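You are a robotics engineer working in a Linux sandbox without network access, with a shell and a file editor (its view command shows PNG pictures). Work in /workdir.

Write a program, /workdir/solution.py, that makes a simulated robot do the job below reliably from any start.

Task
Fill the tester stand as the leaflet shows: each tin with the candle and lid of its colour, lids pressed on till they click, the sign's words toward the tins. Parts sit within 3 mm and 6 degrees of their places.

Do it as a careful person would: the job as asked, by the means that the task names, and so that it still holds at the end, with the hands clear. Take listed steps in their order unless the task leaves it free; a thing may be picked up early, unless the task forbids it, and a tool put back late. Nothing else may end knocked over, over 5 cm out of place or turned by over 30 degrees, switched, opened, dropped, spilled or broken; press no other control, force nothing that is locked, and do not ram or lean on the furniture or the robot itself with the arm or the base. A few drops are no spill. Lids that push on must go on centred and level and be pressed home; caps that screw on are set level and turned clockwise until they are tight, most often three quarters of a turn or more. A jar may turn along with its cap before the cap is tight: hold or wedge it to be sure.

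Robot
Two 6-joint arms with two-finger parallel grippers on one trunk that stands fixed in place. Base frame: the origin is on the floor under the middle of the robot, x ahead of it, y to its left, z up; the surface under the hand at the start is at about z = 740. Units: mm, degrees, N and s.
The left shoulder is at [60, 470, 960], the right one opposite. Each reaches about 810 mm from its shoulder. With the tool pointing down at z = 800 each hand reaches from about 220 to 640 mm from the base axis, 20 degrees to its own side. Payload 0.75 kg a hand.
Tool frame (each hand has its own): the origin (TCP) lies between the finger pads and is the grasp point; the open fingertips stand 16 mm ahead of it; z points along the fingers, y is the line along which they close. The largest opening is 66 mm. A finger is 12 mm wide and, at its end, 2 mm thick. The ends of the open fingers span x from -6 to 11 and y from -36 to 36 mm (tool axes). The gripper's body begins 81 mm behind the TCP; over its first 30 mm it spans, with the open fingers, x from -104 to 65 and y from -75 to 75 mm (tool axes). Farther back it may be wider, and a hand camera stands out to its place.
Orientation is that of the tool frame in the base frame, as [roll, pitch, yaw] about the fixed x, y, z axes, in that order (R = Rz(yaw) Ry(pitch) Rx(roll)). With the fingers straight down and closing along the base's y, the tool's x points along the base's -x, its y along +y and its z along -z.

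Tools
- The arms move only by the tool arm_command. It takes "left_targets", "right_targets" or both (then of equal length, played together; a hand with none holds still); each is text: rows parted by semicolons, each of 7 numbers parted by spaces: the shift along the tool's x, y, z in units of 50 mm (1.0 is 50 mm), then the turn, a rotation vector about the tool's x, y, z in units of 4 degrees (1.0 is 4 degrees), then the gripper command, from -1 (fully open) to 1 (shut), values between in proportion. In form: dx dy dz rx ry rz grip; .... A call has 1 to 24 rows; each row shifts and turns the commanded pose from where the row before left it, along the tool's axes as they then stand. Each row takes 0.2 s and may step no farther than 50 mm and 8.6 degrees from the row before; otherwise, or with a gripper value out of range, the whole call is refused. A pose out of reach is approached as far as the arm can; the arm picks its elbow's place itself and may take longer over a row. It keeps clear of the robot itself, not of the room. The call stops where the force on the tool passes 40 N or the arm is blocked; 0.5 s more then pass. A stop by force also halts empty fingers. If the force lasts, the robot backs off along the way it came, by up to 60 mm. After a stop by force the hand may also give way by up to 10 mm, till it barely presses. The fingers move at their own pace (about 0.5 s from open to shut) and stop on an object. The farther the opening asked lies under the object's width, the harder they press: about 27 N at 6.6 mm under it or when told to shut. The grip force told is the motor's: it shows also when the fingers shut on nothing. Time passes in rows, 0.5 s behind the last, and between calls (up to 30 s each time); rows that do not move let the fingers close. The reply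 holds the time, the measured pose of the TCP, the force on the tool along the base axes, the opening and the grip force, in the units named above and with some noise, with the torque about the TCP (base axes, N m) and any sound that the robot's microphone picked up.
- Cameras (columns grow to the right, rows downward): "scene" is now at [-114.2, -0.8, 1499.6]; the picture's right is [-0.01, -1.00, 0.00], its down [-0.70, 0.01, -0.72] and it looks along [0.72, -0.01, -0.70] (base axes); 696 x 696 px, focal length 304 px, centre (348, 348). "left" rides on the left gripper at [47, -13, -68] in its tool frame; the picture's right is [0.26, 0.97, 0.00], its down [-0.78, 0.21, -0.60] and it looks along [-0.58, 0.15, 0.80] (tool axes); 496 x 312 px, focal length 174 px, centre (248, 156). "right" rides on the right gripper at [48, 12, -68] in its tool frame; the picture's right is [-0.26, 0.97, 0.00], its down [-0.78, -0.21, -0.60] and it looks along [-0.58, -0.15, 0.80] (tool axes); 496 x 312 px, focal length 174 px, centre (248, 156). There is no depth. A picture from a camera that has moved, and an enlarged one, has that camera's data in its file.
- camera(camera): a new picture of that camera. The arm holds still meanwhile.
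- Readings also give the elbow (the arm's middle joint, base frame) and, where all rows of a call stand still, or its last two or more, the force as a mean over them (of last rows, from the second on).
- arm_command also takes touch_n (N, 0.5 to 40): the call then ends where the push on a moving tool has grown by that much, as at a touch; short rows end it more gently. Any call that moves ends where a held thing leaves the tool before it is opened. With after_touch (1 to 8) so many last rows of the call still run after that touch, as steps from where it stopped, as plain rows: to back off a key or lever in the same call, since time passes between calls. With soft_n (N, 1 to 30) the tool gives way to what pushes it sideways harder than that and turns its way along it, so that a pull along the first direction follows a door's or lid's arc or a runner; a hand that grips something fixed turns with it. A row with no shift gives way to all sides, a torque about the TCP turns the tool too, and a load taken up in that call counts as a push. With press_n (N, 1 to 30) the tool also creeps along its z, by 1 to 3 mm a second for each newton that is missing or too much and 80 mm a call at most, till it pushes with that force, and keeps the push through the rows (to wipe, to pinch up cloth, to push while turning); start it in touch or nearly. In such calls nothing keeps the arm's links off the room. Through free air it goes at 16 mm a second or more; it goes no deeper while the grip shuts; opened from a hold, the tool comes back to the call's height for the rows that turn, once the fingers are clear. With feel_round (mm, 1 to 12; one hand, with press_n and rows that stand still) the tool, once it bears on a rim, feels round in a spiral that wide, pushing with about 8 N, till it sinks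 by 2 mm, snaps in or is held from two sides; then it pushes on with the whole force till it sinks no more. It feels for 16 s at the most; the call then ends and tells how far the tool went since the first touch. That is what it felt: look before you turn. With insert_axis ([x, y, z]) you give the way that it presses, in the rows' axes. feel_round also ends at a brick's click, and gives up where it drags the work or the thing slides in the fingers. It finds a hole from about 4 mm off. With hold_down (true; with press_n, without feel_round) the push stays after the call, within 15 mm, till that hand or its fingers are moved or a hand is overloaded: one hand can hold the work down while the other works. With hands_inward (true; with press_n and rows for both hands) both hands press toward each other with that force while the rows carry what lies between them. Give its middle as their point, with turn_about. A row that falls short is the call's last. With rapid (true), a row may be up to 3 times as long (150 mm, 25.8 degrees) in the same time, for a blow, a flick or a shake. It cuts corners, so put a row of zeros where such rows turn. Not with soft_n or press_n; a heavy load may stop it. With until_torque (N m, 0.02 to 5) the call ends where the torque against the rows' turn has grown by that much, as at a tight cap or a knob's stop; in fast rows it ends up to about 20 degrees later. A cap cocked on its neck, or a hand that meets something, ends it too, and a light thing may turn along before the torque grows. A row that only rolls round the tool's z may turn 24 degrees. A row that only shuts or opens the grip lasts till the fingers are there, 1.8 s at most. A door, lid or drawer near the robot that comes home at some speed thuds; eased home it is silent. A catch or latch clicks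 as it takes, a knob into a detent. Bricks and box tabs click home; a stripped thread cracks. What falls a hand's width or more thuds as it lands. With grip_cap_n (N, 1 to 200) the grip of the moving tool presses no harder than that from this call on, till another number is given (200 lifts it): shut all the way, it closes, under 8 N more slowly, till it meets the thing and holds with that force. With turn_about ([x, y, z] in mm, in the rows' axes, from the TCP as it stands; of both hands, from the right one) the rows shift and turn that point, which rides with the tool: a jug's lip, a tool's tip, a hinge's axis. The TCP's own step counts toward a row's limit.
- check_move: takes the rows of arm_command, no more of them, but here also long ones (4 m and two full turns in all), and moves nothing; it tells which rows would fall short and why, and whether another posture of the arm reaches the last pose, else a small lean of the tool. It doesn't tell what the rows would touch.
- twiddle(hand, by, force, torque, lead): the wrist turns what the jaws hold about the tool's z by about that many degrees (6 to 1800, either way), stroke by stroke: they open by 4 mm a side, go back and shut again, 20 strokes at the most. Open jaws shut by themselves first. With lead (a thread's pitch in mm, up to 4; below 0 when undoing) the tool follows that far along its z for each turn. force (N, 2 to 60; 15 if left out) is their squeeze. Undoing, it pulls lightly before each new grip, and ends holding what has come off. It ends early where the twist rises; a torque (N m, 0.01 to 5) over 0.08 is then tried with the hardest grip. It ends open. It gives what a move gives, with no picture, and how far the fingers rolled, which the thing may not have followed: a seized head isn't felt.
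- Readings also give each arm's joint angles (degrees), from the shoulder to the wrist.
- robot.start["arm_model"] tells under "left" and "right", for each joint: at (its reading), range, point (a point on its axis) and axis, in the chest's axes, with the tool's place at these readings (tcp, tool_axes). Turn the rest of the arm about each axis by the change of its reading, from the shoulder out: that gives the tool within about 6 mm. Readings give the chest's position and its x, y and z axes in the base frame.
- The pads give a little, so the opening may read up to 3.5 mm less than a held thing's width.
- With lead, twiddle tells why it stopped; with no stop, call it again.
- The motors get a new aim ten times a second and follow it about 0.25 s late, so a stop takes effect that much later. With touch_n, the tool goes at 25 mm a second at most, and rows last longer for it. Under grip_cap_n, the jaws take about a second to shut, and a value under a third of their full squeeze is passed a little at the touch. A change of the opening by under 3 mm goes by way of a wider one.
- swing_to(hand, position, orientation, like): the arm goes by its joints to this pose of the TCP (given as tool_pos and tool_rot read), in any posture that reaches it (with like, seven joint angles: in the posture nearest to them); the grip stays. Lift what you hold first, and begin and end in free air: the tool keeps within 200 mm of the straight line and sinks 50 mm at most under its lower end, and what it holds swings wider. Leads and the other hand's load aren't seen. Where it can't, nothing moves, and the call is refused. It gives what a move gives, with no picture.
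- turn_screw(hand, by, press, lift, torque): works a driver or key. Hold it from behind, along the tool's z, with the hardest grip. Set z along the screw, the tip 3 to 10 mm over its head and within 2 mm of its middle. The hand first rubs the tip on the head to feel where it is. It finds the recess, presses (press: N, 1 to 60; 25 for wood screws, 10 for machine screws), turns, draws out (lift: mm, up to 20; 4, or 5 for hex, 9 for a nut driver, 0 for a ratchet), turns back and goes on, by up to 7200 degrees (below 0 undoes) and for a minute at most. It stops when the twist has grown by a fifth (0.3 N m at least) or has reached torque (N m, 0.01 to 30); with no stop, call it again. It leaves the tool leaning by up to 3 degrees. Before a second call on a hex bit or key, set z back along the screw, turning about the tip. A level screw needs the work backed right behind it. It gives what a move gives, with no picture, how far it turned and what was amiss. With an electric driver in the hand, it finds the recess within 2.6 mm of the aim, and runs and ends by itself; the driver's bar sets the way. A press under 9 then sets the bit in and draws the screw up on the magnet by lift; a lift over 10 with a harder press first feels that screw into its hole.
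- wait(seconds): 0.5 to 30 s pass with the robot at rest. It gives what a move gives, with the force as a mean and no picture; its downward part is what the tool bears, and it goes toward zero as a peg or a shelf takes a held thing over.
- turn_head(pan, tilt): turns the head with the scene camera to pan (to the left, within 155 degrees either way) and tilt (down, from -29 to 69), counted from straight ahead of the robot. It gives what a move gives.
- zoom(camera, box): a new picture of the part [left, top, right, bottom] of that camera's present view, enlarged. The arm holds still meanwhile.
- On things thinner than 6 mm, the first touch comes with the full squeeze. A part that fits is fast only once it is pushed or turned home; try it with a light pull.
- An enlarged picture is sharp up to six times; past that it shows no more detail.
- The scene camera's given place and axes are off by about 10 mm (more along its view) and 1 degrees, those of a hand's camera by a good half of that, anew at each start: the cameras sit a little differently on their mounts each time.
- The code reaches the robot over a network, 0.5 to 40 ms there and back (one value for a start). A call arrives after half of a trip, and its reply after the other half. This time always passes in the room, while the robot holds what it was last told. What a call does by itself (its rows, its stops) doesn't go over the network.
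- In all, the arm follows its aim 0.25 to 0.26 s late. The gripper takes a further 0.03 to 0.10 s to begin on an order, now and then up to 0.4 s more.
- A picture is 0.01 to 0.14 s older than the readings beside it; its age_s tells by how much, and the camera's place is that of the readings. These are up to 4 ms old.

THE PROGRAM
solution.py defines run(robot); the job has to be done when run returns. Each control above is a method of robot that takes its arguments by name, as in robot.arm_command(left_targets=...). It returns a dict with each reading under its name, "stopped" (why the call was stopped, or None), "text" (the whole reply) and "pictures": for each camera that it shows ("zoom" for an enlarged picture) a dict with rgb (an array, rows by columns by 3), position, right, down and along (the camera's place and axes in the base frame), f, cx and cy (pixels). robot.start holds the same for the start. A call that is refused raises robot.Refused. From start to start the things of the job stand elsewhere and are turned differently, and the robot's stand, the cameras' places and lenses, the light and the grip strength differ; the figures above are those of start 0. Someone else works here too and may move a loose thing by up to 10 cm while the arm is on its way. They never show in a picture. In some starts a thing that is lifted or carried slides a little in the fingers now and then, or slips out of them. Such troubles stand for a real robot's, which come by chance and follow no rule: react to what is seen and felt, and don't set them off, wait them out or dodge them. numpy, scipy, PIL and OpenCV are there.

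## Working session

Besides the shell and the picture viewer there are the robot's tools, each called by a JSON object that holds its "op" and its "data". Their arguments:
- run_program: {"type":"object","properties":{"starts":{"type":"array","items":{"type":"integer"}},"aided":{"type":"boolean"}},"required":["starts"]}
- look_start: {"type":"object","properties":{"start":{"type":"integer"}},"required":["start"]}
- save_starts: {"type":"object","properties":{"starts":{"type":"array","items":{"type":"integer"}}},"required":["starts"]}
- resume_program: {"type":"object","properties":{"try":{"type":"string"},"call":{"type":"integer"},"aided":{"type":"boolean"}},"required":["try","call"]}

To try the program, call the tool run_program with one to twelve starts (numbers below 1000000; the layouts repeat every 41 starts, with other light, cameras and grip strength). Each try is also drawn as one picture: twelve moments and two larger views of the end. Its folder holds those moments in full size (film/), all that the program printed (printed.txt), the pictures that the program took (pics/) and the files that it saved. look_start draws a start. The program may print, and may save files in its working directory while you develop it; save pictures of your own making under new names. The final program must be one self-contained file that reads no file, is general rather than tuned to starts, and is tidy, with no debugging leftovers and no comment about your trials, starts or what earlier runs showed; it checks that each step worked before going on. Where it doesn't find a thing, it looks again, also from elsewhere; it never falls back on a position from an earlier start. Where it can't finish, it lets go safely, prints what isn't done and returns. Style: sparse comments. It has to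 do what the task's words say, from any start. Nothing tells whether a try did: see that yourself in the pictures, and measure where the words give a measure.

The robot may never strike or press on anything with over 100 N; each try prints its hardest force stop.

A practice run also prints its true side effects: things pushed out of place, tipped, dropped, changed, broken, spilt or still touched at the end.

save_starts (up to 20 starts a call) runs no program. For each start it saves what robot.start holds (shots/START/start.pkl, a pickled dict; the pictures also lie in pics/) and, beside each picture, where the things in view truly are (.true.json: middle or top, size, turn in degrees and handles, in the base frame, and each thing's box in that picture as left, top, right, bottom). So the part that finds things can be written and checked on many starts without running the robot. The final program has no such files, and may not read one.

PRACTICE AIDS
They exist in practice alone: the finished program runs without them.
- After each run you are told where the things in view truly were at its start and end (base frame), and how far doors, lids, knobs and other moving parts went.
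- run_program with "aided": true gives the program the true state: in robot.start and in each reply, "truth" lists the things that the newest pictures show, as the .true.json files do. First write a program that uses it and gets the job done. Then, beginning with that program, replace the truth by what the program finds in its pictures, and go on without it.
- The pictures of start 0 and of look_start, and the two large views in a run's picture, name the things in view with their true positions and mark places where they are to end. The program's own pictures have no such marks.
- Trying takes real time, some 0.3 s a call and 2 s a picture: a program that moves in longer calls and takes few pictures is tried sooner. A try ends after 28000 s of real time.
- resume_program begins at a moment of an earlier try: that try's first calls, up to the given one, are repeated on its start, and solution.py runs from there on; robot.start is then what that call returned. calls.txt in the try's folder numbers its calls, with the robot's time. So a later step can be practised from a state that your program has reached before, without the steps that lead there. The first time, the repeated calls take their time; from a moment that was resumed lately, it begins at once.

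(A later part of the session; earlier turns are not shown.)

```bash
cd /workdir; cat src/i_job.py src/y_debug.py
```

```text
def upward(T, point=(0, 0, 0)):
    """A pose at a point of T whose z axis is the way in and out."""
    return pose(apply(T, point), align(EZ, way_up(T)))


class Job:
    def __init__(self, kit, hands):
        self.kit, self.hands, self.busy = kit, hands, None
        self.troubles = Setback, kit.robot.Refused
        for hand in hands:
            hand.kit = kit

    def use(self, hand):
        """Only one hand is over the board at a time."""
        if self.busy not in (hand, None):
            self.busy.opening = FULL_GAP
            self.busy.travel(self.busy.home)
        self.busy = hand
        if hand and not hand.calibrated:
            hand.calibrate()

    def visit(self, p, distance):
        """Points the hand that reaches it best at a point, and returns it; or None if neither can."""
        hand = min(self.hands, key=lambda h: h.facing(p, distance)[0] + (h is not self.busy))
        if hand.facing(p, distance)[0] == np.inf:
            return None
        self.use(hand)
        hand.opening = FULL_GAP
        hand.travel(hand.facing(p, distance)[1])
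        return hand

    def survey(self):
        self.kit.survey([block for hand in self.hands for block in hand.screens()])

    def check_place(self, part):
        if hand := self.visit(apply(self.kit.place_of(part)[0], part.height * EZ), 45):
            self.finish(hand, part)

    def scout(self, part):
        """Looks for a part with the hands out of the way, then with their cameras:
        at its place, where its colour shows, and all over the board."""
        kit = self.kit
        note('SCOUT', part.name)  #DBG
        if self.busy:
            self.use(None)
            self.survey()
        if part.state == LOST:
            self.check_place(part)
        lookouts = [(p, 70) for p in kit.traces_of(part, kit.scene, kit.screens)]
        lookouts += [(p, 140) for p in apply(kit.board.T, [(x, y, 0) for x in (-300, -100, 100, 300) for y in (-110, 110)])]
        for p, distance in lookouts:
            if part.state == LOST and (hand := self.visit(p, distance)):
                kit.find_tumbled(part, hand.look()[0], finger_blocks(hand.tool, hand.gap))

    def sight(self, hand, part):
        """Finds a loose part from close by. Returns how far it is from where it was thought to be."""
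        kit, before = self.kit, part.T
        view, _ = hand.look(part)
        if not hand.inspect(view, part, [(part.T, kit.play(part, 3)), *resting_poses(part, kit.board)]):
            kit.doubt(part)
            raise Setback(f'the {part.name} is no longer where it was')
        if part.tumbled and part.kind in MARKED_FACES:
            match_face(view, part, finger_blocks(hand.tool, hand.gap) + kit.obstacles([kit.board, part]))
        if part is kit.sign and kit.holder and norm(part.p - kit.holder.p) < 12 and angle(part.axis, EZ) < 3:
            kit.holder.T = part.T
        return norm(offset(part.T, before))

    def pick(self, hand, part, grasp):
        """Returns False where the part lies otherwise than the grasp was planned for."""
        note('PICK', part.name, hand.side, round(angle(grasp[:3, 2], -EZ)))  #DBG
        pinch, width = apply(grasp, PINCH), width_across(part, grasp)
        depth = apply(inv(upward(part.T, pinch)) @ part.T, part.points)[:, 2].max()
        hand.opening = min(width + 22, FULL_GAP)
        hand.travel(shifted(part.T @ grasp, (depth + 35) * way_up(part.T)))
        if self.sight(hand, part) > 10:
            return False
        hand.line(shifted(part.T @ grasp, (depth + 12) * way_up(part.T)), 6)
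        if self.sight(hand, part) > 5:
            return False
        aim = upward(part.T, pinch)
        if not (hand.line_up(aim, PINCH, depth + 5, 2, 7) and hand.line_up(aim, PINCH, 0.3, 1.5, 7)):
            if norm(hand.miss(aim, PINCH)) > 4:
                raise Setback(f'the fingers do not get round the {part.name}')
        if part.kind == 'sign' and not upright(part.T):
            hand.lower(aim, PINCH, -1.5, 2)
        if self.sight(hand, part) > 5:
            raise Setback(f'the {part.name} has moved under the fingers')
        hand.held, hand.held_width, hand.in_hand = part, width, inv(hand.tool) @ part.T
        hand.in_hand[1, 3] -= apply(hand.in_hand, pinch)[1]
        self.kit.mark(part, HELD)
        hand.grip(0)
        note('  gripped', hand.gap, apply(hand.in_hand, pinch) - PINCH)  #DBG
        if not (hand.grips() and width - 5 < hand.gap < width + 2):
            self.let_go(hand, LOST, part.T)
            raise Setback(f'the fingers did not close on the {part.name}')
        hand.line(shifted(hand.tool, 28 * aim[:3, 2]), 6)
        hand.look()
        return True

    def let_go(self, hand, state, T):
        hand.grip(max(hand.gap, hand.held_width - 1) + 8)
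        self.kit.mark(hand.held, state, T)
        hand.held = None

    def put(self, hand, part, grasp, spot):
        """Sets the held part into its place, or down at a spot."""
        kit, final = self.kit, spot is None
        note('PUT', part.name, final)  #DBG
        entry = kit.place_of(part)[1] if final else HOLDER_DEPTH * (part.kind == 'sign' and upright(spot))

        def place():
            return kit.place_of(part)[0] if final else spot

        def tool_at(height):
            T = place()
            R = T[:3, :3] @ grasp[:3, :3] @ hand.in_hand[:3, :3]
            R = T if part.kind == 'sign' else align(R[:, 2], T[:3, 2]) @ R
            return pose(T[:3, 3] + height * way_up(T), R) @ inv(hand.in_hand)

        def look():
            fit = hand.look(kit.stand if final else None)[1]
            if final and not fit.found(kit.stand):
                raise Setback('the stand is no longer where it was')

        hand.travel(tool_at(entry + 28))
        look()
        for attempt in range(4):
            hand.line(tool_at(entry + 12), 5)
            look()
            aim, foot = upward(place()), hand.in_hand[:3, 3]
            askew = norm(offset(hand.tool, tool_at(0))[3:])
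            note('  askew', offset(hand.tool, tool_at(0))[3:])  #DBG
            if not entry or askew < 2 + attempt and hand.line_up(aim, foot, entry + 3, 0.8 + 0.2 * attempt):
                if self.insert(hand, part, aim, entry):
                    break
            hand.line(shifted(hand.tool, (entry + 28 - hand.miss(aim, foot)[1]) * aim[:3, 2]), 5)
        else:
            raise Setback(f'the {part.name} does not go in')
        self.let_go(hand, SEATED if final else LOOSE, place())
        part.clicked = part.kind == 'lid' and 'snap' in hand.sounds
        hand.line(shifted(hand.tool, (GRIP_DEPTH[part.kind] + 25) * aim[:3, 2]), 6)
        if final:
            self.finish(hand, part)

    def insert(self, hand, part, aim, entry):
        """Lowers the part till it bears, and tells whether it has got past the rim at that height."""
        foot, hand.sounds = hand.in_hand[:3, 3], ''
        tips = apply(inv(hand.in_hand), hand_points(hand.gap)[0])[:, 2].min()
        height = hand.lower(aim, foot, entry + 2 - tips if entry and part.kind == 'candle' else -4, 3.5)
        if not entry or part.kind == 'candle':
            return not entry or height < entry - 5
        push = 12 if part.kind == 'lid' else 7
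        if 2 < height < entry - 2.5:
            height = hand.lower(aim, foot, -4, push)
        if height > 4.5 and 'snap' not in hand.sounds:
            hand.feel_in(-aim[:3, 2])
            height = hand.miss(aim, foot)[1]
            note('  felt', hand.rt, height)  #DBG
        if height < 4.5 and part.kind == 'lid':
            hand.lower(aim, foot, -4, push)
        note('  lowered', round(height, 1), hand.sounds)  #DBG
        return height < 4.5 or 'snap' in hand.sounds

    def finish(self, hand, part):
        """Looks whether the part sits in its place, and presses it home if need be."""
        kit = self.kit
        for presses in range(3):
            kit.mark(part, SEATED, kit.place_of(part)[0])
            if part is kit.sign:
                hand.leave_plane(part.T)
            view, _ = hand.look(kit.stand)
            place = part.T
            guesses = [(place, spread([1.5, 1.5, 0.2], 0.1)), (place, spread(3, [4, 4, 1]))]
            found = hand.inspect(view, part, guesses[:2 - part.clicked])
            height = kit.above_seat(part)
            note('  CHECK', part.name, found, kit.misfit)  #DBG
            if not found or height == np.inf:
                break
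            home = height < (6 if part.kind == 'candle' else 2)
            if home and (part.clicked or presses == 2 or part.kind != 'lid'):
                aside = apply(inv(place), part.p) * [1, 1, 0]
                part.T = place @ pose(unit(aside) * min(norm(aside), 0.6))
                return
            if presses < 2:
                self.press(hand, part)
        kit.mark(part, LOOSE if found else LOST)

    def press(self, hand, part):
        """Pushes on the middle of a part with the shut fingers."""
        note('PRESS', part.name)  #DBG
        aim = upward(part.T, part.height * EZ)
        corners = finger_section(0, 0, 1)[::2]
        tip = corners[(apply(hand.tool, corners) @ aim[:3, 2]).argmin()]
        hand.opening, hand.sounds = 1, ''
        hand.line(shifted(hand.tool, apply(aim, 16 * EZ) - apply(hand.tool, tip)), 5)
        hand.line_up(aim, tip, 6, 1.5)
        hand.lower(aim, tip, -5 - self.kit.above_seat(part), 16 if part.kind == 'lid' else 5)
        hand.line(shifted(hand.tool, 30 * aim[:3, 2]), 6)
        hand.grip(FULL_GAP)
        part.clicked |= part.kind == 'lid' and 'snap' in hand.sounds

    def back_off(self):
        """Clears the scene camera's view after a setback."""
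        hand = self.busy
        if hand.held and not hand.grips():
            self.kit.mark(hand.held, LOST)
            hand.held = None
        if hand.tool[2, 3] < 900:
            hand.line(shifted(hand.tool, 35 * EZ), 6)
        if hand.held:
            hand.travel(hand.facing(apply(self.kit.board.T, [-np.sign(hand.shoulder[1]) * 250, -30, 0]), 130)[1])
        else:
            self.use(None)

    def attempt(self, step, *args):
        """Runs a step and tells whether it went well; if not, backs off."""
        try:
            step(*args)
            return True
        except self.troubles as trouble:
            print(f'Setback: {trouble}')
            note('SETBACK', trouble)  #DBG
        for _ in range(3 if self.busy else 0):
            with contextlib.suppress(*self.troubles):
                self.back_off()
                break
        return False

    def advance(self, part):
        kit = self.kit
        self.survey()
        if part.state == LOST:
            self.scout(part)
        if part.state == LOOSE and kit.above_seat(part) < np.inf:
            self.check_place(part)
        if part.state == LOST:
            raise Setback(f'the {part.name} is not in sight')
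        if part.state != SEATED and kit.ready_for(part):
            leg = Planner(kit, self.hands, part).first_leg()
            if not leg:
                if part.state == LOOSE:
                    kit.doubt(part)
                raise Setback(f'no hand can take the {part.name} to its place')
            hand, take, put, spot = leg
            self.use(hand)
            if part.state == HELD or self.pick(hand, part, take):
                self.put(hand, part, put, spot)

    def set_down(self, part):
        self.put(self.busy, part, *Planner(self.kit, self.hands, part).way_down())

    def work_on(self, part):
        """Goes on till the part is in its place or too much has gone wrong, and leaves the hand empty."""
        patience = 16
        while patience > 0 and part.state != SEATED and self.kit.ready_for(part):
            patience -= 1 if self.attempt(self.advance, part) else 3
        for _ in range(3):
            if part.state == HELD:
                self.attempt(self.set_down, part)
        if part.state == HELD:
            self.attempt(self.let_go, self.busy, LOST, part.T)

    def fill(self):
        kit = self.kit
        for _ in range(3):
            for part in kit.parts:
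                self.work_on(part)
            self.attempt(self.use, None)
            self.attempt(self.survey)
            if kit.having(SEATED) == kit.parts:
                return
            if _CALLS[0] > 700: return  #DBG


def find_kit(robot):
    pan, tilt = robot.start['head pan, tilt']
    for k, (aside, down) in enumerate(((0, 0), (0, 10), (20, 5), (-20, 5), (0, -10))):
        with contextlib.suppress(Setback, robot.Refused):
            if k:
                robot.turn_head(pan=pan + aside, tilt=tilt + down)
            return Kit(robot)
    raise Setback('the kit board and the stand are not in sight')


def run(robot):
    robot = Counted(robot)  #DBG
    hands = [Hand(robot, side) for side in ('left', 'right')]
    try:
        for hand in hands:
            hand.swing(hand.home)
        kit = find_kit(robot)
    except (Setback, robot.Refused) as trouble:
        print(f'Nothing is done: {trouble}')
        return
    kit.parts = [p for p in kit.parts if p.kind in globals().get('ONLY', [p.kind])]  #DBG
    Job(kit, hands).fill()
    if missing := kit.having(LOST, LOOSE, HELD):
        print('Not in place:', ', '.join(part.name for part in missing))
    trace_picture(kit.zoom(kit.stand.p, 150), [], 'end')  #DBG
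import pickle, time, os, sys
np.set_printoptions(suppress=True, precision=2, linewidth=220)
_OUT = []
_print = print
_CALLS = [0]
_T0 = time.time()


def note(*a):
    if not _OUT:
        _OUT.append(open('out.txt', 'w'))
    _print(f'[{_CALLS[0]}]', *a, file=_OUT[0], flush=True)


class Counted:
    def __init__(self, robot):
        self.robot, self.start, self.Refused = robot, robot.start, robot.Refused

    def __getattr__(self, name):
        def call(**k):
            _CALLS[0] += 1
            return getattr(self.robot, name)(**k)
        return call


def trace_call(arm, rows):
    r = arm.reply
    extra = {k: v for k, v in r.items() if v and not k.startswith(('left', 'right', 'chest', 'head', 'clock', 'text', 'pictures', 'truth'))}
    if extra:
        note('  !!', extra)


def trace_follow(arm, T, way):
    note('     mv', arm.side[0], apply(arm.tool, PINCH).round(1), 'err', offset(arm.tool, T).round(1), 'F', arm.force.round(), 'gap', arm.gap,
         ''.join('-+.'[w] for w in way), 'lag', (arm.command - arm.joints), 'q', arm.joints.round())


def trace_picture(view, fits, tag, **data):
    k = 2 if view.size[0] < 600 else 1
    im = cv2.resize(view.rgb, None, fx=k, fy=k, interpolation=cv2.INTER_CUBIC)
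    for fit in fits:
        if hasattr(fit, 'E'):
            for u, g in zip((fit.E.u + .5) * k - .5, fit.good):
                cv2.circle(im, (int(round(u[0])), int(round(u[1]))), 1, (0, 255, 255) if g else (255, 0, 0), -1)
    cv2.imwrite(f'v{_CALLS[0]:04d}_{tag}.jpg', im[..., ::-1], [cv2.IMWRITE_JPEG_QUALITY, 88])


def keep(tag, *data):
    with open(tag + '.pkl', 'ab') as f:
        pickle.dump((_CALLS[0], *data), f)


def keep_kit(kit, part, view, fingers, T):
    V = lambda v: (v.rgb, v.T, v.f, v.centre)
    B = lambda b: b and (b.T, b.solid)
    keep('kit', part.name, V(view), V(kit.scene), list(map(B, fingers)), list(map(B, kit.screens)), B(kit.leaflet), B(kit.holder),
         kit.board.T, kit.stand.T, [(p.state, p.T) for p in [*kit.rounds.values(), kit.sign]])
    part.T = T
    trace_picture(view, [refine(view, [part], fingers, {part: spread(0.001, 0.001)}, (2,))], 't')
```

```bash
cd /workdir; cat src/e_kit.py; cat dev/st.py dev/build.py dev/brief.py
```

```text
class Kit:
    """What is known of the things on the table, and the scene camera that watches them."""

    def __init__(self, robot):
        self.robot, self.misses, self.screens = robot, [], []
        self.wide = View(robot.camera(camera='scene')['pictures']['scene'])
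        self.scene = view = self.zoom(guess_board(self.wide).p, 600)
        self.board, self.stand, self.holder = find_board(view), Stand(pose()), None
        self.leaflet = find_leaflet(view, self.board)
        find_stand(view, self.board, self.stand)
        self.rounds = {(k, c): Round(k, c, pose()) for k in SIZES for c in COLOURS}
        self.sign = Sign(pose())
        self.parts = [*self.rounds.values(), self.sign]
        for part in self.parts:
            part.state = LOST
        self.find_standing()
        things = self.landmarks()
        for reaches in ((4, 3), (3, 2, 2)):
            free = {t: self.play(t, 3.0) for t in things[1:]}
            refine(view, things, self.obstacles(), {view: spread([6, 6, 8], 0.6, view.T), **free}, reaches)
        self.wide.T = view.T

    def zoom(self, point, half):
        u = self.wide.project(point)
        n = int(min(half * self.wide.f / norm(point - self.wide.T[:3, 3]), self.wide.size.min() / 2))
        left, top = np.clip(u - n, 0, self.wide.size - 2 * n).astype(int).tolist()
        view = View(self.robot.zoom(camera='scene', box=[left, top, left + 2 * n, top + 2 * n])['pictures']['zoom'])
        view.T = self.wide.T
        return view

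    def having(self, *states):
        return [part for part in self.parts if part.state in states]

    def mark(self, part, state, T=None):
        T = part.T if T is None else T
        for load in self.load_of(part) if state == LOST else []:
            self.mark(load, LOST)
        part.tumbled |= (part.state, state) == (HELD, LOST)
        part.state, part.carrier = state, self.base_of(part) if state == SEATED else None
        part.T = T

    def doubt(self, part):
        """Only a look from close by can find the part there again."""
        self.mark(part, LOST)
        self.misses.append((part, part.middle))

    def load_of(self, thing):
        return [part for part in self.having(SEATED) if part.carrier.moves_with(thing)]

    def landmarks(self):
        resting = [self.board, self.stand] + self.having(LOOSE)
        return resting + [part for thing in resting for part in self.load_of(thing)]

    def obstacles(self, but=()):
        return [t for t in self.landmarks() + [self.leaflet, self.holder] if t and not any(map(t.moves_with, but))]

    def play(self, thing, shift):
        """How far a resting thing may be from its known pose."""
        spin = 0.1 if isinstance(thing, Round) and upright(thing.T) else shift * (1.0 if thing is self.sign else 0.4)
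        if 0.5 < angle(thing.axis, EZ) % 90 < 89.5 or (thing is self.stand and may_tip(self.board, thing)):
            return spread([shift, shift, 0.8], [2.5, 2.5, spin])
        return spread([shift, shift, 0.005], [0.005, 0.005, spin])

    def base_of(self, part):
        return self.stand if part.kind in ('tin', 'sign') else self.rounds['tin', part.colour]

    def place_of(self, part):
        """Where the part belongs, and how far above that it enters its base."""
        if part.kind == 'sign':
            return self.stand.T @ pose([0, SLOT_Y, SLOT_FLOOR]), STAND_TOP - SLOT_FLOOR
        if part.kind == 'tin':
            return self.stand.T @ pose([*POCKETS[part.colour], POCKET_FLOOR]), STAND_TOP - POCKET_FLOOR
        tin, z = self.base_of(part), SEAT_IN_TIN[part.kind]
        return tin.T @ pose(z * EZ), tin.height - z

    def above_seat(self, part):
        """How far the part still has to go down; infinitely far unless it has entered its place squarely."""
        place, entry = self.place_of(part)
        T = inv(place) @ part.T
        askew = norm(turn_vector(T)) if part is self.sign else angle(T[:3, 2], EZ)
        self.misfit = np.round([norm(T[:2, 3]), T[2, 3], askew], 1)  #DBG
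        slack = 2.5 if part.kind == 'candle' else 1
        return T[2, 3] if T[2, 3] < entry - 4 * slack and norm(T[:2, 3]) < 3.5 * slack and askew < 6 * slack else np.inf

    def ready_for(self, part):
        base = self.base_of(part)
        before = self.rounds['candle', part.colour] if part.kind == 'lid' else base
        return base is self.stand or before.state == SEATED

    def survey(self, screens):
        """Checks that things are still where they were, and finds those that are not."""
        view = self.zoom(self.board.p, 600)
        self.scene, self.screens = view, screens
        things, blockers = self.landmarks(), self.obstacles() + screens
        before = {t: t.T for t in things if not t.carrier}
        fit = refine(view, things, blockers, {t: self.play(t, 1.5) for t in before}, (3, 2, 2))
        note('survey', *[f'{t.name}:{fit.share[t]:.2f}/{fit.sought[t]}' + (f'({norm(t.p - before[t][:3, 3]):.1f})' if t in before else '') for t in things])  #DBG
        trace_picture(view, [fit], 's')  #DBG
        for thing, T in before.items():
            if thing is not self.board and norm(thing.p - T[:3, 3]) < 2.5:
                thing.T = T
        if fit.sought.get(self.stand, 0) > 30 and fit.share[self.stand] < 0.5:
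            find_stand(view, self.board, self.stand, self.load_of(self.stand), screens)
        for part in things[2:]:
            if fit.sought.get(part, 0) > 12 and not (part.kind == 'candle' and part.carrier):
                least = min(0.25 if part.carrier else 0.45, 0.7 * part.likeness - 0.05)
                part.likeness = likeness(view, part, paint_mask(view, part), [t for t in blockers[1:] if t is not part])
                if part.likeness < least:
                    note('gone', part.name, part.likeness)  #DBG
                    self.mark(part, LOST)
        note('   like', *[f'{t.likeness:.2f}' for t in things[2:]])  #DBG
        self.find_standing()

    def find_standing(self):
        """Looks in the scene camera's picture for lost parts that stand on the board or the table."""
        for least in (0.55, 0.38):
            others = self.obstacles([self.board, self.holder if self.sign.state == LOST else None]) + self.screens
            found = [(merit, part, T) for part in self.having(LOST)
                     for merit, T in standing_poses(self.scene, part, self.board, others) if merit > least]
            for merit, part, T in best_first(found):
                taken = [p.middle for p in self.having(LOOSE) if p.colour == part.colour]
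                taken += [where for p, where in self.misses if p is part]
                if part.state == LOST and all(norm(apply(T, part.height / 2 * EZ) - p) > 25 for p in taken):
                    self.mark(part, LOOSE, T)
                    part.likeness = merit
                    part.merit = merit  #DBG
                    note('found', part.name, round(merit, 2), part.middle.round(), round(angle(part.axis, EZ)))  #DBG
                    if part is self.sign:
                        match_face(self.scene, part, others)
                        self.holder = holder_under(part)

    def traces_of(self, part, view, screens):
        """Points near which the view shows something of the part's colour."""
        _, patches = stray_paint(view, part, self.board, self.obstacles() + self.stand.markings() + screens)
        return [view.on_plane(patch.mean(0), BOARD_Z + 25) for patch in patches[:4]]

    def find_tumbled(self, part, view, fingers):
        """Looks for a lost part in any attitude, in a hand camera's picture and the scene camera's together."""
        others, found = self.obstacles([self.board]), [(0, part.T)]
        views = {view: others + fingers, self.scene: others + self.screens}
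        masks = {v: paint_mask(v, part) for v in views}
        for p in self.traces_of(part, view, fingers):
            if norm(p - view.T[:3, 3]) > 320:
                continue
            part.T = part.centred(p, np.eye(3))
            for part.T in tumbled_poses(part, [Silhouette(v, part, self.board, views[v]) for v in views]):
                for k, (part.T, cov) in enumerate([(part.T, spread(1.5, 6)), *resting_poses(part, self.board)]):
                    merit = refine(view, [part], views[view], {part: cov}, (6, 4, 2)).merit(part)
                    near, far = (likeness(v, part, masks[v], views[v]) for v in views)
                    found.append((merit * near * (0.6 + 0.4 * far) * (1.1 if k else 1), part.T))
        merit, T = best_first(found)[0]
        note('TUMBLED', part.name, round(merit, 2), apply(T, part.height / 2 * EZ).round(), round(angle(T[:3, 2], EZ)))  #DBG
        keep_kit(self, part, view, fingers, T)  #DBG
        if merit > 0.4:
            self.mark(part, LOOSE, T)
            part.tumbled, part.likeness = True, 0
            if part.kind in MARKED_FACES:
                match_face(view, part, views[view])
import sys,glob,re
for d in sorted(glob.glob(f'/workdir/runs/{sys.argv[1]}*'),key=lambda s:int(s.split('start')[1])):
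    out=[]; chk=[]; like=[]
    for l in open(d+'/out.txt'):
        l=l.replace('np.float64','')
        m=re.match(r'\[(\d+)\] +(\S+)(.*)',l)
        if not m: continue
        n,k,t=m.groups(); G=[[float(v) for v in re.findall(r'-?\d+\.?\d*',g)] for g in re.findall(r'\[(.*?)\]',t)]
        f=lambda g:' '.join('%g'%v for v in g)
        if k in('SETBACK','PRESS','SCOUT','gone','FLIP','NOTE','TUMBLED'): out.append(f'{n} {k}{t[:60]}')
        if k=='found' and int(n)>4: out.append(f'{n} found{t}')
        if k=='PUT' and 'False' in t: out.append(f'{n} relay{t[:-6]}')
        if k=='felt': out.append(f'{n} felt %.1f %.1f h%.1f'%(*G[0][:2],float(t.split()[-1])))
        if k=='held' and (max(G[1])<0.5 or max(map(abs,G[0]))>2.5): out.append(f'{n} held[{f(G[0])}]{max(G[1])}')
        if k=='inspect' and max(G[1])<0.55: out.append(f'{n} inspect{t.split("[")[0]}{max(G[1])}')
        if k=='look' and float(t.split(']')[1].split()[1])<0.55: out.append(f'{n} look {t.split("]")[1].split()[:2]}')
        if k=='CHECK':
            chk.append(G[0])
            if 'False' in t or G[0][0]>2 or abs(G[0][1])>(4 if 'candle' in t else 1.3) or G[0][2]>3: out.append(f'{n} CHECK{t}')
        if k=='like': like+=[float(v) for v in t.split() if float(v)>=0]
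    o=[]
    for x in out:
        if not o or o[-1].split(' ',1)[1]!=x.split(' ',1)[1]: o.append(x)
    print(d.split('/')[-1],n,'calls; like',sorted(like)[:3],'|',re.sub(' +',' ','; '.join(o[:int(sys.argv[2]) if sys.argv[2:] else 25])))
import glob,sys
def text(debug):
    out=[]
    for f in sorted(glob.glob('/workdir/src/*.py')):
        if 'debug' in f and not debug: continue
        L=[l for l in open(f).read().rstrip('\n').split('\n') if debug or '#DBG' not in l]
        out.append('\n'.join(L))
    return '\n\n\n'.join(out)+'\n'
if __name__=='__main__':
    t=text('final' not in sys.argv)
    for a in sys.argv[1:]:
        if a.endswith('.py'): t+='\n\n'+open(a).read()
    open('/workdir/solution.py','w').write(t); compile(t,'s','exec'); print(len(t.split('\n')),'lines')
import sys,glob,os,re
d=sorted(glob.glob('/workdir/runs/*'+(sys.argv[1] if sys.argv[1]!='-' else '')),key=os.path.getmtime)[-1]
lo,hi=map(int,sys.argv[2:4]) if len(sys.argv)>3 else (0,99999)
skip=sys.argv[4].split(',') if len(sys.argv)>4 else ['mv']
last=None
for l in open(d+'/out.txt'):
    m=re.match(r'\[(\d+)\] +(\S+)(.*)',l)
    if not m or not lo<=int(m[1])<=hi or m[2] in skip: continue
    t=re.sub(r' +',' ',m[3]).replace('[ ','[').replace(' ]',']').replace('-0. ','0 ').replace('. ',' ').replace('.]',']')
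    t=re.sub(r'np.float64\(([^)]*)\)',r'\1',t)
    if m[2] in('line_up','lower'):
        t=re.sub(r' (r|t|h|asked|F) ',' ',t)
        print(('' if last==m[2] else f'\n{m[1]} {m[2]}')+t+';',end='')
    else: print(f'\n{m[1]} {m[2]}{t}',end='')
    last=m[2]
print()
```

```bash
cd /workdir; grep -n "!!" runs/033_start47/out.txt | cut -c1-200 | head -20; cd dev; python3 brief.py 033_start47 200 280 mv,look,like,survey | cut -c1-400
```

```text
707:[442]   !! {'heard': 'snap'}
899:[546]   !! {'heard': 'thud'}
961:[579]   !! {'stopped': 'stopped in row 2 (right hand): the force on the tool passed its limit at 40 N (the readings are from after the stop); the commanded pose is now the measured one', 'stops so
964:[581]   !! {'stops so far': '1, the hardest at 40 N'}
966:[582]   !! {'stops so far': '1, the hardest at 40 N'}
971:[584]   !! {'stops so far': '1, the hardest at 40 N'}
976:[586]   !! {'stops so far': '1, the hardest at 40 N'}
982:[588]   !! {'stops so far': '1, the hardest at 40 N'}
985:[589]   !! {'stops so far': '1, the hardest at 40 N'}
988:[590]   !! {'stops so far': '1, the hardest at 40 N'}
991:[591]   !! {'stops so far': '1, the hardest at 40 N'}
995:[592]   !! {'stops so far': '1, the hardest at 40 N'}
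998:[593]   !! {'stops so far': '1, the hardest at 40 N'}
1004:[595]   !! {'stops so far': '1, the hardest at 40 N'}
1006:[596]   !! {'stops so far': '1, the hardest at 40 N'}
1011:[598]   !! {'stops so far': '1, the hardest at 40 N'}
1015:[600]   !! {'stops so far': '1, the hardest at 40 N'}
1021:[602]   !! {'stops so far': '1, the hardest at 40 N'}
1024:[603]   !! {'stops so far': '1, the hardest at 40 N'}
1027:[604]   !! {'stops so far': '1, the hardest at 40 N'}

201 TUMBLED pink candle 0.63 [607 59 805] 148
201 PICK pink candle left 115
203 inspect pink candle [0.1 -0.1 -0.2 0.1 -0.1 -0] [0.85, -0.08] z 814.5 tilt 149.5
203 FLIP pink candle 0.24 0.0
204 PICK pink candle left 65
206 inspect pink candle [0 0 0 0 0 0] [0.85, -0.08] z 793.9 tilt 30.4
208 inspect pink candle [0 0.1 0 0.1 0 0] [0.85, -0.08] z 793.2 tilt 30.4
208 line_up 0.9 1.8 2.2; -0.5 0.3 -1.7; -0.5 0.3 13.0; -0.2 -0.4 4.5; -0.4 0.7 0.2;
212 inspect pink candle [0 0 0 0 0 -0] [0.82, -0.08] z 792.8 tilt 30.3
213 gripped 45.5 [-0.12 0 1.5]
215 held [0.1 0.2 0 0 0.8 -0.2] [0.82, 0.92, 0.54]
215 PUT pink candle True
218 held [0.3 0 0.2 0 0 -0.3] [0.86, 0.89, 0.83]
220 held [-0.1 0 0.3 0 0.4 -0.1] [0.9, 0.97, 0.58]
220 askew [0.46 0.04 -0.74]
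220 line_up 1.3 0.9 6.8; -3.4 0.9 -1.8; -1.4 0.5 -4.2; -1.4 0.1 -6.9; 0.7 -0.0 -7.4;
227 held [0 0 0.1 0 0.1 0.1] [0.9, 0.95, 0.59]
227 askew [0.65 0.36 -0.7]
227 line_up 0.0 0.1 5.6; -1.1 0.2 0.6; 0.8 0.1 -0.1;
232 held [0 0 0 0 0 0] [0.86, 0.91, 0.81]
232 askew [0 0.31 0.5]
232 line_up -0.3 1.1 8.9; -0.8 0.8 4.1; 0.2 -0.1 -0.1;
237 held [0.1 0 -0.1 0 0 -0.1] [0.88, 0.91, 0.84]
237 askew [0.09 -0.24 -0.2]
237 line_up -1.4 -0.4 9.5; 0.4 -0.4 6.0; 0.4 0.7 3.1; -0.3 0.6 -1.8;
241 SETBACK the pink candle does not go in
245 PUT pink candle True
248 held [0 0 0 0 -0.1 0.1] [0.85, 0.9, 0.87]
250 held [0.1 0 0 0 0.1 -0.1] [0.89, 0.95, 0.83]
250 askew [-0.13 -0.05 -0.63]
250 line_up 0.5 -0.4 8.4; 1.0 0.3 5.0; 1.4 0.3 1.4; -0.2 0.6 -0.7;
256 held [0 0 0 0 0 0] [0.9, 0.95, 0.81]
256 askew [0.13 0.25 -0.42]
256 line_up -0.5 1.3 7.4; -0.7 -0.4 2.5; -1.4 -1.4 0.4; -1.2 -0.9 -2.3; -0.3 0.3 -3.3;
263 held [0 0 0 0 0 -0.1] [0.9, 0.95, 0.87]
263 askew [0.02 -0.02 0.56]
263 line_up 0.0 0.9 8.4; -0.8 -0.8 3.2; -0.3 -0.9 0.6;
268 held [0 0 0 0 0 0] [0.89, 0.97, 0.82]
268 askew [-0.19 0.13 0.07]
268 line_up 0.1 0.1 9.8; -0.4 0.1 5.4; -1.0 -0.4 -0.6;
271 SETBACK the pink candle does not go in
274 PUT pink candle False
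276 held [1.4 -0.5 -2.5 -0.3 -1.3 0.3] [0.58, 0.59, 0.88]
278 held [0.2 -0.4 -0.4 0 0 0] [0.86, 0.86, 0.81]
278 askew [-0.27 -0.1 0.37]
279 lower 0.7 -0.0 9.0 9.3 0.2; -0.4 -0.1 4.0 5.5 -0.1;
```

```bash
cd /workdir/dev; python3 st.py 033_start47 200 | tr ';' '\n' | tail -n +60 | tr '\n' ';' | cut -c1-3500; python3 brief.py 033_start47 530 582 mv,look,like,survey,'!!' | cut -c1-300; ls ../runs/033_start47 | head -20;  ls ../runs/033_start47 | grep -E "v0(2[0-7]|5[2-9])"  | tr '\n' ' '
```

```text
 412 inspect purple lid 0.3; 412 CHECK purple lid False [0. 0. 0.]; 414 TUMBLED purple lid 0.64 [541. 1. 796.] 47; 447 held[0.2 -0.3 -2.9 0 -0.9 0]0.97; 463 PRESS purple lid; 507 SETBACK the fingers do not get round the green lid; 549 NOTE DROP green lid 0.6 [([508.0, -150.0, 755.0], 0)]; 549 SETBACK dropped; 552 found green lid 0.85 [ 513. -148. 755.] 0; 565 SETBACK the fingers do not get round the green lid; 580 SETBACK the right arm stopped: stopped in row 2 (right hand): the f; 616 inspect sign 0.52; 634 NOTE DROP sign 1.1 [([583.0, -27.0, 801.0], 19)]; 634 SETBACK dropped; 638 SCOUT sign; 642 CHECK sign True [7.2 1.1 7.6]; 678 felt 3.1 -0.8 h-0.7; 681 CHECK sign True [ 1.8 -1.7 1. ];

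530 inspect green lid [0 0 0 0 0 -0] [0.85, 0.77] z 749.0 tilt 0.0
530 line_up -3.2 -0.0 3.8; -1.7 0.3 -0.3; -1.7 0.3 11.9; -2.8 1.1 4.0; -2.5 0.9 -0.2; -2.9 -0.1 -1.2; -3.0 -0.3 -1.6; -2.8 -0.4 -1.7; -2.8 -0.5 -1.7; -2.8 -0.5 -1.7; -2.8 -0.6 -1.7;
541 inspect green lid [0 0 0 0 0 -0] [0.84, 0.76] z 749.0 tilt 0.0
542 gripped 55.9 [-2.68 0 -0.34]
544 held [-0.9 -0.2 0 0.1 -1.2 -0.3] [0.5, 0.98, 0.94]
549 NOTE DROP green lid 0.6 [([508.0, -150.0, 755.0], 0)]
549 SETBACK dropped
552 found green lid 0.85 [513 -148 755] 0
552 PICK green lid right 17
554 inspect green lid [0 0 0 0 0 -0] [0.85, 0.77] z 749.0 tilt 0.0
554 face green lid 0.04 0.0
556 inspect green lid [0 0 0 0 0 -0] [0.85, 0.77] z 749.0 tilt 0.0
556 face green lid 0.04 0.0
556 line_up 2.6 -0.2 10.2; 6.4 0.0 7.8; 3.3 2.1 7.6; 3.1 2.2 8.6; 3.8 1.4 8.6; 3.5 1.2 9.4; 3.2 2.1 9.9; 3.5 1.7 9.9; 4.5 1.6 10.9;
565 SETBACK the fingers do not get round the green lid
568 PICK green lid right 17
570 inspect green lid [0 0 0 0 0 -0] [0.73, 0.65] z 749.0 tilt 0.0
570 face green lid 0.07 0.0
572 inspect green lid [0 0 0 0 0 -0] [0.73, 0.66] z 749.0 tilt 0.0
572 face green lid 0.07 0.0
572 line_up 3.2 2.0 12.7; 2.8 4.0 12.2; 3.3 4.3 12.5; 4.9 4.1 12.9; 4.5 4.4 13.3; 4.7 4.5 13.6; 4.0 4.8 14.1;
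580 SETBACK the right arm stopped: stopped in row 2 (right hand): the force on the tool passed its limit at 40 N (the readings are from after the stop); the commanded pose is now the measured one
calls.txt
drive.pkl
film
film.png
held.pkl
inspect.pkl
kit.pkl
out.txt
pics
printed.txt
solution.py
v0005_s.jpg
v0007_l.jpg
v0009_l.jpg
v0011_l.jpg
v0013_l.jpg
v0014_s.jpg
v0018_l.jpg
v0020_l.jpg
v0025_l.jpg
v0201_l.jpg v0201_t.jpg v0203_l.jpg v0204_s.jpg v0206_l.jpg v0208_l.jpg v0212_l.jpg v0215_l.jpg v0218_l.jpg v0220_l.jpg v0227_l.jpg v0232_l.jpg v0237_l.jpg v0245_s.jpg v0248_l.jpg v0250_l.jpg v0256_l.jpg v0263_l.jpg v0268_l.jpg v0276_l.jpg v0278_l.jpg v0526_s.jpg v0528_r.jpg v0530_r.jpg v0541_r.jpg v0544_r.jpg v0552_s.jpg v0554_r.jpg v0556_r.jpg v0568_s.jpg v0570_r.jpg v0572_r.jpg v0583_s.jpg v0585_r.jpg v0587_r.jpg v0594_r.jpg v0597_r.jpg v0599_r.jpg 
```

```bash
cd /workdir/dev; python3 brief.py 033_start47 430 510 look,like,survey,held,face | cut -c1-220 | head -120
```

```text
430 PUT purple lid True
432 mv r [556.5 19.6 862.4] err [4.4 3.2 32.3 2.2 -2.6 0.2] F [-1 -1 4] gap 56.0 ++---- lag [0.08 2.35 -0.81 -0.02 0.19 -0.01] q [46 69 -78 -3 73 -165]
434 mv r [552.2 16.4 827.1] err [-0.4 -0.8 13.7 1.4 -1.4 0.1] F [-2 -2 4] gap 56.0 -+-+- lag [-0.07 5.06 -7.81 0.16 4.09 -0.08] q [46 68 -68 -3 67 -165]
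435 askew [1.27 -0.93 0.09]
435 line_up -2.2 0.1 18.5;
436 mv r [550.1 14.9 816.1] err [0 0 0 0 0 0] F [-4 -5 3] gap 56.0 ..... lag [-0.1 6.07 -10.13 0.17 5.11 -0.13] q [46 68 -67 -3 66 -165]
436 line_up -3.2 0.1 12.3;
437 mv r [550.4 15.6 810.2] err [0 0 0 0 0 0] F [-6 -6 4] gap 56.0 ..... lag [-0.04 6.36 -8.57 0.1 3.47 -0.02] q [46 68 -67 -3 65 -165]
437 line_up -2.4 0.3 6.4;
438 mv r [551.9 16.4 808] err [0 0 0 0 0 0] F [-4 -5 5] gap 56.0 ..... lag [-0.09 6.63 -8.15 0.13 3.2 -0.07] q [46 68 -66 -3 64 -165]
438 line_up -0.8 -0.2 4.2;
439 mv r [551.1 15 797.7] err [0 0 0 0 0 0] F [-4 -5 3] gap 56.0 ..... lag [-0.01 6.79 -9.37 0.09 3.91 -0] q [46 69 -65 -3 63 -165]
439 line_up -2.4 -0.5 -6.1;
440 mv r [551.2 15.1 801] err [0 0 0 0 0 0] F [-14 -13 3] gap 56.0 ..... lag [0.15 7.45 -10.74 0.05 4.66 -0.09] q [46 68 -65 -3 64 -164]
440 line_up -2.2 -0.6 -2.8;
441 mv r [551.2 15.1 792.4] err [0 0 0 0 0 0] F [-3 -2 4] gap 56.0 ..... lag [-0.06 7.23 -10.09 0.11 4.26 -0.15] q [46 69 -64 -3 62 -165]
441 line_up -2.2 -0.6 -11.4;
442 !! {'heard': 'snap'}
442 mv r [552.8 16.2 790.2] err [0 0 0 0 0 0] F [0 0 16] gap 56.0 ..... lag [0.17 7.26 -9.65 0.19 4.4 -0.03] q [46 69 -64 -3 61 -164]
442 line_up -0.2 -1.0 -13.6;
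443 mv r [553.2 16.6 788.9] err [0 0 0 0 0 0] F [3 4 16] gap 56.0 ..... lag [0.23 7.31 -10.05 0.25 4.93 0.07] q [46 69 -64 -3 61 -164]
443 line_up 0.3 -0.9 -14.9;
444 mv r [553.2 16.5 787.5] err [0 0 0 0 0 0] F [6 6 16] gap 55.9 ..... lag [0.3 7.19 -10.22 0.33 5.25 0.16] q [46 69 -63 -3 60 -164]
445 mv r [553.9 20.2 850.4] err [0.4 3.3 21.2 1.6 -1.4 0.1] F [-2 -1 -4] gap 55.9 .--++- lag [0.13 0.71 -6.89 0.06 2.62 -0.16] q [46 64 -65 -3 65 -165]
446 mv r [546.8 10.8 811.9] err [-5.5 -6.4 -0.9 0.1 0 0.2] F [-9 -9 -0] gap 55.9 -+-++- lag [-0.03 4.46 -9.41 0.1 3.69 -0.07] q [46 67 -65 -3 66 -165]
447 askew [-0.77 0.53 0.33]
447 line_up -9.0 0.4 10.0;
448 mv r [550.7 12.4 798.6] err [0 0 0 0 0 0] F [-4 -4 5] gap 55.9 ..... lag [0 3.84 -6.47 0.07 2.17 0.12] q [46 68 -65 -3 64 -165]
448 line_up -5.3 -0.9 -2.4;
449 mv r [553.3 15.3 802.1] err [0 0 0 0 0 0] F [-14 -14 4] gap 55.9 ..... lag [0.17 4.44 -5.1 -0.04 1.29 0.4] q [46 68 -65 -3 63 -165]
449 line_up -1.5 -0.7 1.1;
450 mv r [553.9 16.3 799.8] err [0 0 0 0 0 0] F [-3 -3 4] gap 55.9 ..... lag [0.21 4.36 -4.77 -0.08 1.34 0.48] q [46 69 -65 -3 63 -165]
450 line_up -0.3 -0.4 -1.2;
451 mv r [553.7 16.2 795.9] err [0 0 0 0 0 0] F [-4 -4 4] gap 55.9 ..... lag [0.14 4.62 -5.23 -0.06 1.52 0.33] q [46 69 -65 -3 62 -165]
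451 lower -0.6 -0.3 7.9 8.3 0.0;
452 mv r [553 16.4 789.4] err [0 0 0 0 0 0] F [-1 0 5] gap 55.9 ..... lag [0.18 4.58 -5.58 -0.12 1.9 0.37] q [46 69 -64 -3 61 -165]
452 lower -0.9 0.3 1.3 4.4 1.0;
453 mv r [553.1 17 786.7] err [0 0 0 0 0 0] F [-11 -11 9] gap 55.9 ..... lag [-0.09 4.8 -5.28 -0.02 1.61 0.15] q [46 69 -63 -3 60 -165]
453 lower -0.4 0.6 -1.4 -2.2 5.5;
454 mv r [554.4 17.9 785.8] err [0 0 0 0 0 0] F [0 1 15] gap 55.9 ..... lag [-0.07 4.58 -4.58 0.04 1.55 0.19] q [46 69 -63 -3 60 -165]
454 lower 1.2 0.4 -2.2 -4.8 11.6;
455 mv r [554.1 17.5 786.4] err [0 0 0 0 0 0] F [-14 -14 5] gap 55.9 ..... lag [-0.02 4.57 -4.82 0.02 1.69 0.23] q [46 69 -63 -3 60 -165]
456 mv r [554.2 17.5 786] err [0 0 0 0 0 0] F [-1 -1 9] gap 55.9 ..... lag [-0.06 4.39 -4.46 0.04 1.5 0.2] q [46 69 -63 -3 60 -165]
456 lower 0.8 0.3 -2.0 -4.0 3.9;
457 mv r [554.9 18 784.8] err [0 0 0 0 0 0] F [0 2 15] gap 55.9 ..... lag [-0.03 4.72 -4.86 0.03 1.84 0.31] q [46 69 -63 -3 59 -165]
457 lower 1.6 0.1 -3.2 -6.0 10.2;
458 mv r [554.8 17.8 784.8] err [0 0 0 0 0 0] F [-12 -11 12] gap 55.9 ..... lag [-0.03 4.71 -4.5 0.02 1.48 0.24] q [46 69 -63 -3 59 -165]
458 lower 1.4 0.0 -3.2 -7.5 7.2;
459 mv r [555.4 18.1 783.8] err [0 0 0 0 0 0] F [1 2 16] gap 55.9 ..... lag [-0.03 4.72 -4.51 0.12 1.64 0.34] q [46 69 -63 -3 59 -165]
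459 lower 2.0 -0.3 -4.2 -9.0 11.0;
460 mv r [555.2 17.7 783.9] err [0 0 0 0 0 0] F [-9 -10 10] gap 55.9 ..... lag [0.07 4.53 -4.82 0.09 2.09 0.32] q [46 69 -63 -3 59 -165]
460 lowered -2.2 
462 mv r [558.5 19.5 835.8] err [4.2 4.2 25.7 2 -1.5 -0.3] F [-1 -1 -3] gap 64.0 .--++- lag [0.12 0.4 -6.02 -0.2 2.34 -0.24] q [46 65 -64 -3 63 -165]
463 inspect purple lid [0.3 0.1 0 0 0 -0] [0.85, 0.77] z 787.0 tilt 0.0
463 CHECK purple lid True [0.3 0 0]
463 PRESS purple lid
464 mv r [549 9.1 805.2] err [-6.9 -9.2 -12.2 -2.3 1.8 0.1] F [10 10 -1] gap 0.0 +-+--+ lag [0.13 -0.59 -2.53 0.03 0.3 0.29] q [46 64 -57 -4 60 -164]
464 line_up -12.2 -1.6 -2.5;
465 mv r [554.1 15 803.4] err [0 0 0 0 0 0] F [1 1 6] gap 0.0 ..... lag [0.2 2.33 -2.74 0.01 0.54 0.33] q [46 63 -55 -4 55 -164]
465 line_up -4.2 -1.1 -4.5;
466 mv r [556.3 17.1 802.8] err [0 0 0 0 0 0] F [2 2 18] gap 0.0 ..... lag [0.26 3.44 -3.17 0.19 1.08 0.25] q [46 63 -54 -4 53 -164]
466 line_up -1.1 -1.4 -5.2;
467 mv r [556.6 17.4 802.7] err [0 0 0 0 0 0] F [-2 -3 18] gap 0.0 ..... lag [0.34 3.71 -3.11 0.2 1.09 0.22] q [46 63 -53 -4 52 -164]
467 line_up -0.7 -1.3 -5.3;
468 mv r [556.7 17.7 802.8] err [0 0 0 0 0 0] F [-8 -10 18] gap 0.0 ..... lag [0.4 3.99 -2.7 0.22 0.47 0.3] q [46 63 -53 -4 52 -163]
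468 lower -0.4 -1.1 0.8 -2.8 -0.8;
469 mv r [557.4 18.7 802.5] err [0 0 0 0 0 0] F [-6 -9 18] gap 0.0 ..... lag [0.39 4.3 -2.83 0.29 0.61 0.24] q [46 63 -53 -4 52 -163]
469 lower 0.8 -0.9 0.5 -6.3 -0.6;
470 mv r [558.7 20.1 802.7] err [0 0 0 0 0 0] F [-6 -7 20] gap 0.0 ..... lag [0.06 4.38 -2.53 0.47 0.64 -0.05] q [46 63 -54 -4 52 -163]
470 lower 2.8 -0.9 0.6 -9.8 1.4;
471 mv r [559.9 21.6 802.7] err [0 0 0 0 0 0] F [-2 -2 20] gap 0.0 ..... lag [0.05 4.38 -1.9 0.36 0.57 -0.03] q [46 63 -53 -4 51 -163]
471 lower 4.7 -0.8 0.5 -13.3 1.5;
472 mv r [560.8 22.2 802.6] err [0 0 0 0 0 0] F [-2 -2 22] gap 0.0 ..... lag [-0.03 4.58 -1.76 0.4 0.55 -0.12] q [46 63 -53 -4 50 -163]
472 lower 5.8 -0.9 0.4 -16.8 3.6;
473 mv r [561.7 23.2 802.3] err [0 0 0 0 0 0] F [-2 -2 24] gap 0.0 ..... lag [-0.05 4.76 -1.65 0.37 0.68 -0.03] q [46 63 -53 -4 50 -164]
473 lower 7.2 -0.9 0.1 -20.3 5.2;
474 mv r [562.4 24 802.3] err [0 0 0 0 0 0] F [-1 -2 26] gap 0.0 ..... lag [0.39 5.04 -1.67 0.28 0.78 0.32] q [46 63 -53 -4 49 -163]
474 lower 8.2 -0.9 0.1 -23.8 7.3;
475 mv r [562.4 24.1 802.2] err [0 0 0 0 0 0] F [-8 -9 26] gap 0.0 ..... lag [0.4 5.33 -1.61 0.25 0.49 0.38] q [46 63 -53 -4 49 -163]
475 lower 8.3 -0.8 0.0 -27.3 7.2;
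476 mv r [560.6 22.3 803] err [0 0 0 0 0 0] F [-1 -1 13] gap 0.0 ..... lag [-0.13 3.75 -2.45 0.42 2 -0.2] q [46 63 -54 -4 51 -164]
477 mv r [565.4 25.2 847.3] err [4.5 2.8 14.1 1.2 -0.8 -0.3] F [-1 -2 -3] gap 0.0 .--++- lag [0.04 -0.88 -3.82 -0.23 1.26 -0.02] q [46 61 -58 -4 55 -164]
479 inspect purple lid [-0.3 -0.3 0 0 0 -0] [0.85, 0.77] z 787.0 tilt 0.0
479 CHECK purple lid True [0.4 0 0]
479 PRESS purple lid
480 mv r [550.6 10.7 805.2] err [-4.3 -7.4 -12.6 -1.7 1.6 -0] F [6 6 -1] gap 0.1 +-+--+ lag [0.3 -1.28 -1.7 -0.41 -0.01 0.63] q [46 58 -44 -5 46 -162]
480 line_up -8.9 -2.1 -2.9;
481 mv r [554.7 16.5 803.9] err [0 0 0 0 0 0] F [3 2 6] gap 0.1 ..... lag [0.35 1.15 -1.27 -0.24 -0.23 0.35] q [46 58 -42 -6 43 -161]
481 line_up -1.7 -1.0 -4.4;
482 mv r [555.8 18.2 803.6] err [0 0 0 0 0 0] F [2 3 9] gap 0.1 ..... lag [0.36 1.66 -1.26 -0.01 -0.02 0.1] q [46 58 -42 -6 42 -161]
482 line_up 0.3 -0.6 -4.8;
483 mv r [556.8 19.3 803.6] err [0 0 0 0 0 0] F [-1 0 9] gap 0.1 ..... lag [0.05 1.91 -0.6 0.04 -0.43 -0.12] q [46 58 -42 -6 41 -161]
483 lower 1.9 -0.6 1.2 -2.3 0.4;
484 mv r [558.1 20.6 803.2] err [0 0 0 0 0 0] F [1 2 17] gap 0.1 ..... lag [0.07 2.42 -0.51 -0.08 -0.13 0.01] q [46 58 -41 -6 39 -161]
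484 lower 3.7 -0.6 0.8 -5.8 8.3;
485 mv r [558.5 21.1 803.3] err [0 0 0 0 0 0] F [1 0 18] gap 0.1 ..... lag [0.4 2.99 -0.67 -0.11 -0.03 0.33] q [46 58 -41 -6 39 -161]
485 lower 4.4 -0.5 0.8 -9.3 9.3;
486 mv r [559.1 21.6 803.1] err [0 0 0 0 0 0] F [1 0 21] gap 0.1 ..... lag [0.39 3.37 -0.92 0.04 0.26 0.2] q [46 58 -40 -6 38 -160]
486 lower 5.2 -0.6 0.6 -12.8 12.1;
487 mv r [559.4 22 803] err [0 0 0 0 0 0] F [-1 0 22] gap 0.1 ..... lag [0.06 3.72 -1.06 0.28 0.34 -0.26] q [46 58 -40 -6 37 -160]
487 lower 5.7 -0.6 0.5 -16.3 13.5;
488 mv r [559.5 22.6 803.2] err [0 0 0 0 0 0] F [-5 -4 21] gap 0.1 ..... lag [0.01 4.02 -0.98 0.25 0.14 -0.23] q [46 58 -40 -6 37 -160]
488 lower 6.2 -0.3 0.7 -19.8 12.1;
489 mv r [558.9 21.6 803.5] err [0 0 0 0 0 0] F [1 1 14] gap 0.1 ..... lag [-0.03 2.62 -1.24 0.26 1.41 -0.28] q [46 58 -40 -6 38 -161]
490 mv r [565.3 25.3 846.2] err [6.3 3.6 12.5 0.7 -0.7 -0.2] F [-2 -1 -4] gap 0.1 .--++- lag [0.14 -1.62 -2.04 -0.37 0.07 0.55] q [46 56 -44 -5 43 -162]
492 inspect purple lid [0 -0.1 0 0 0 -0] [0.85, 0.77] z 787.0 tilt 0.0
492 CHECK purple lid True [0.1 0 0]
493 PICK green lid right 17
495 mv r [511 -278.4 783.2] err [-7.4 -4.3 -12.8 -0.6 2.5 0.2] F [2 1 3] gap 65.7 -+++-- lag [0.24 1.31 -1.06 -0.21 -0.58 0.39] q [18 32 8 19 38 -52]
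496 inspect green lid [0 0 0 0 0 -0] [0.85, 0.77] z 749.0 tilt 0.0
497 mv r [531.2 -269.9 774.1] err [11.1 2.7 1.1 0.1 -0.5 -0] F [-5 -2 1] gap 65.7 ++-+-- lag [0.29 0.98 -1.6 0.15 -0.6 -0.13] q [18 35 5 20 35 -52]
498 inspect green lid [0 0 0 0 0 -0] [0.85, 0.77] z 749.0 tilt 0.0
498 line_up 12.0 -0.7 7.3;
499 mv r [530.4 -270 783.5] err [0 0 0 0 0 0] F [-1 -1 -4] gap 65.7 ..... lag [0.38 -1.17 -1.44 -0.02 -0.22 0.29] q [18 34 4 18 39 -50]
499 line_up 10.9 -0.5 17.5;
500 mv r [531.8 -269.9 788.6] err [0 0 0 0 0 0] F [-1 0 -2] gap 65.7 ..... lag [0.13 -1.18 -1.56 -0.02 -0.17 0.23] q [18 34 3 18 40 -50]
500 line_up 12.3 -0.8 22.6;
501 mv r [532.4 -269.9 791.7] err [0 0 0 0 0 0] F [-2 0 -3] gap 65.7 ..... lag [0.12 -1.07 -1.68 -0.06 -0.17 0.29] q [18 34 3 17 40 -50]
501 line_up 12.8 -1.0 25.7;
```

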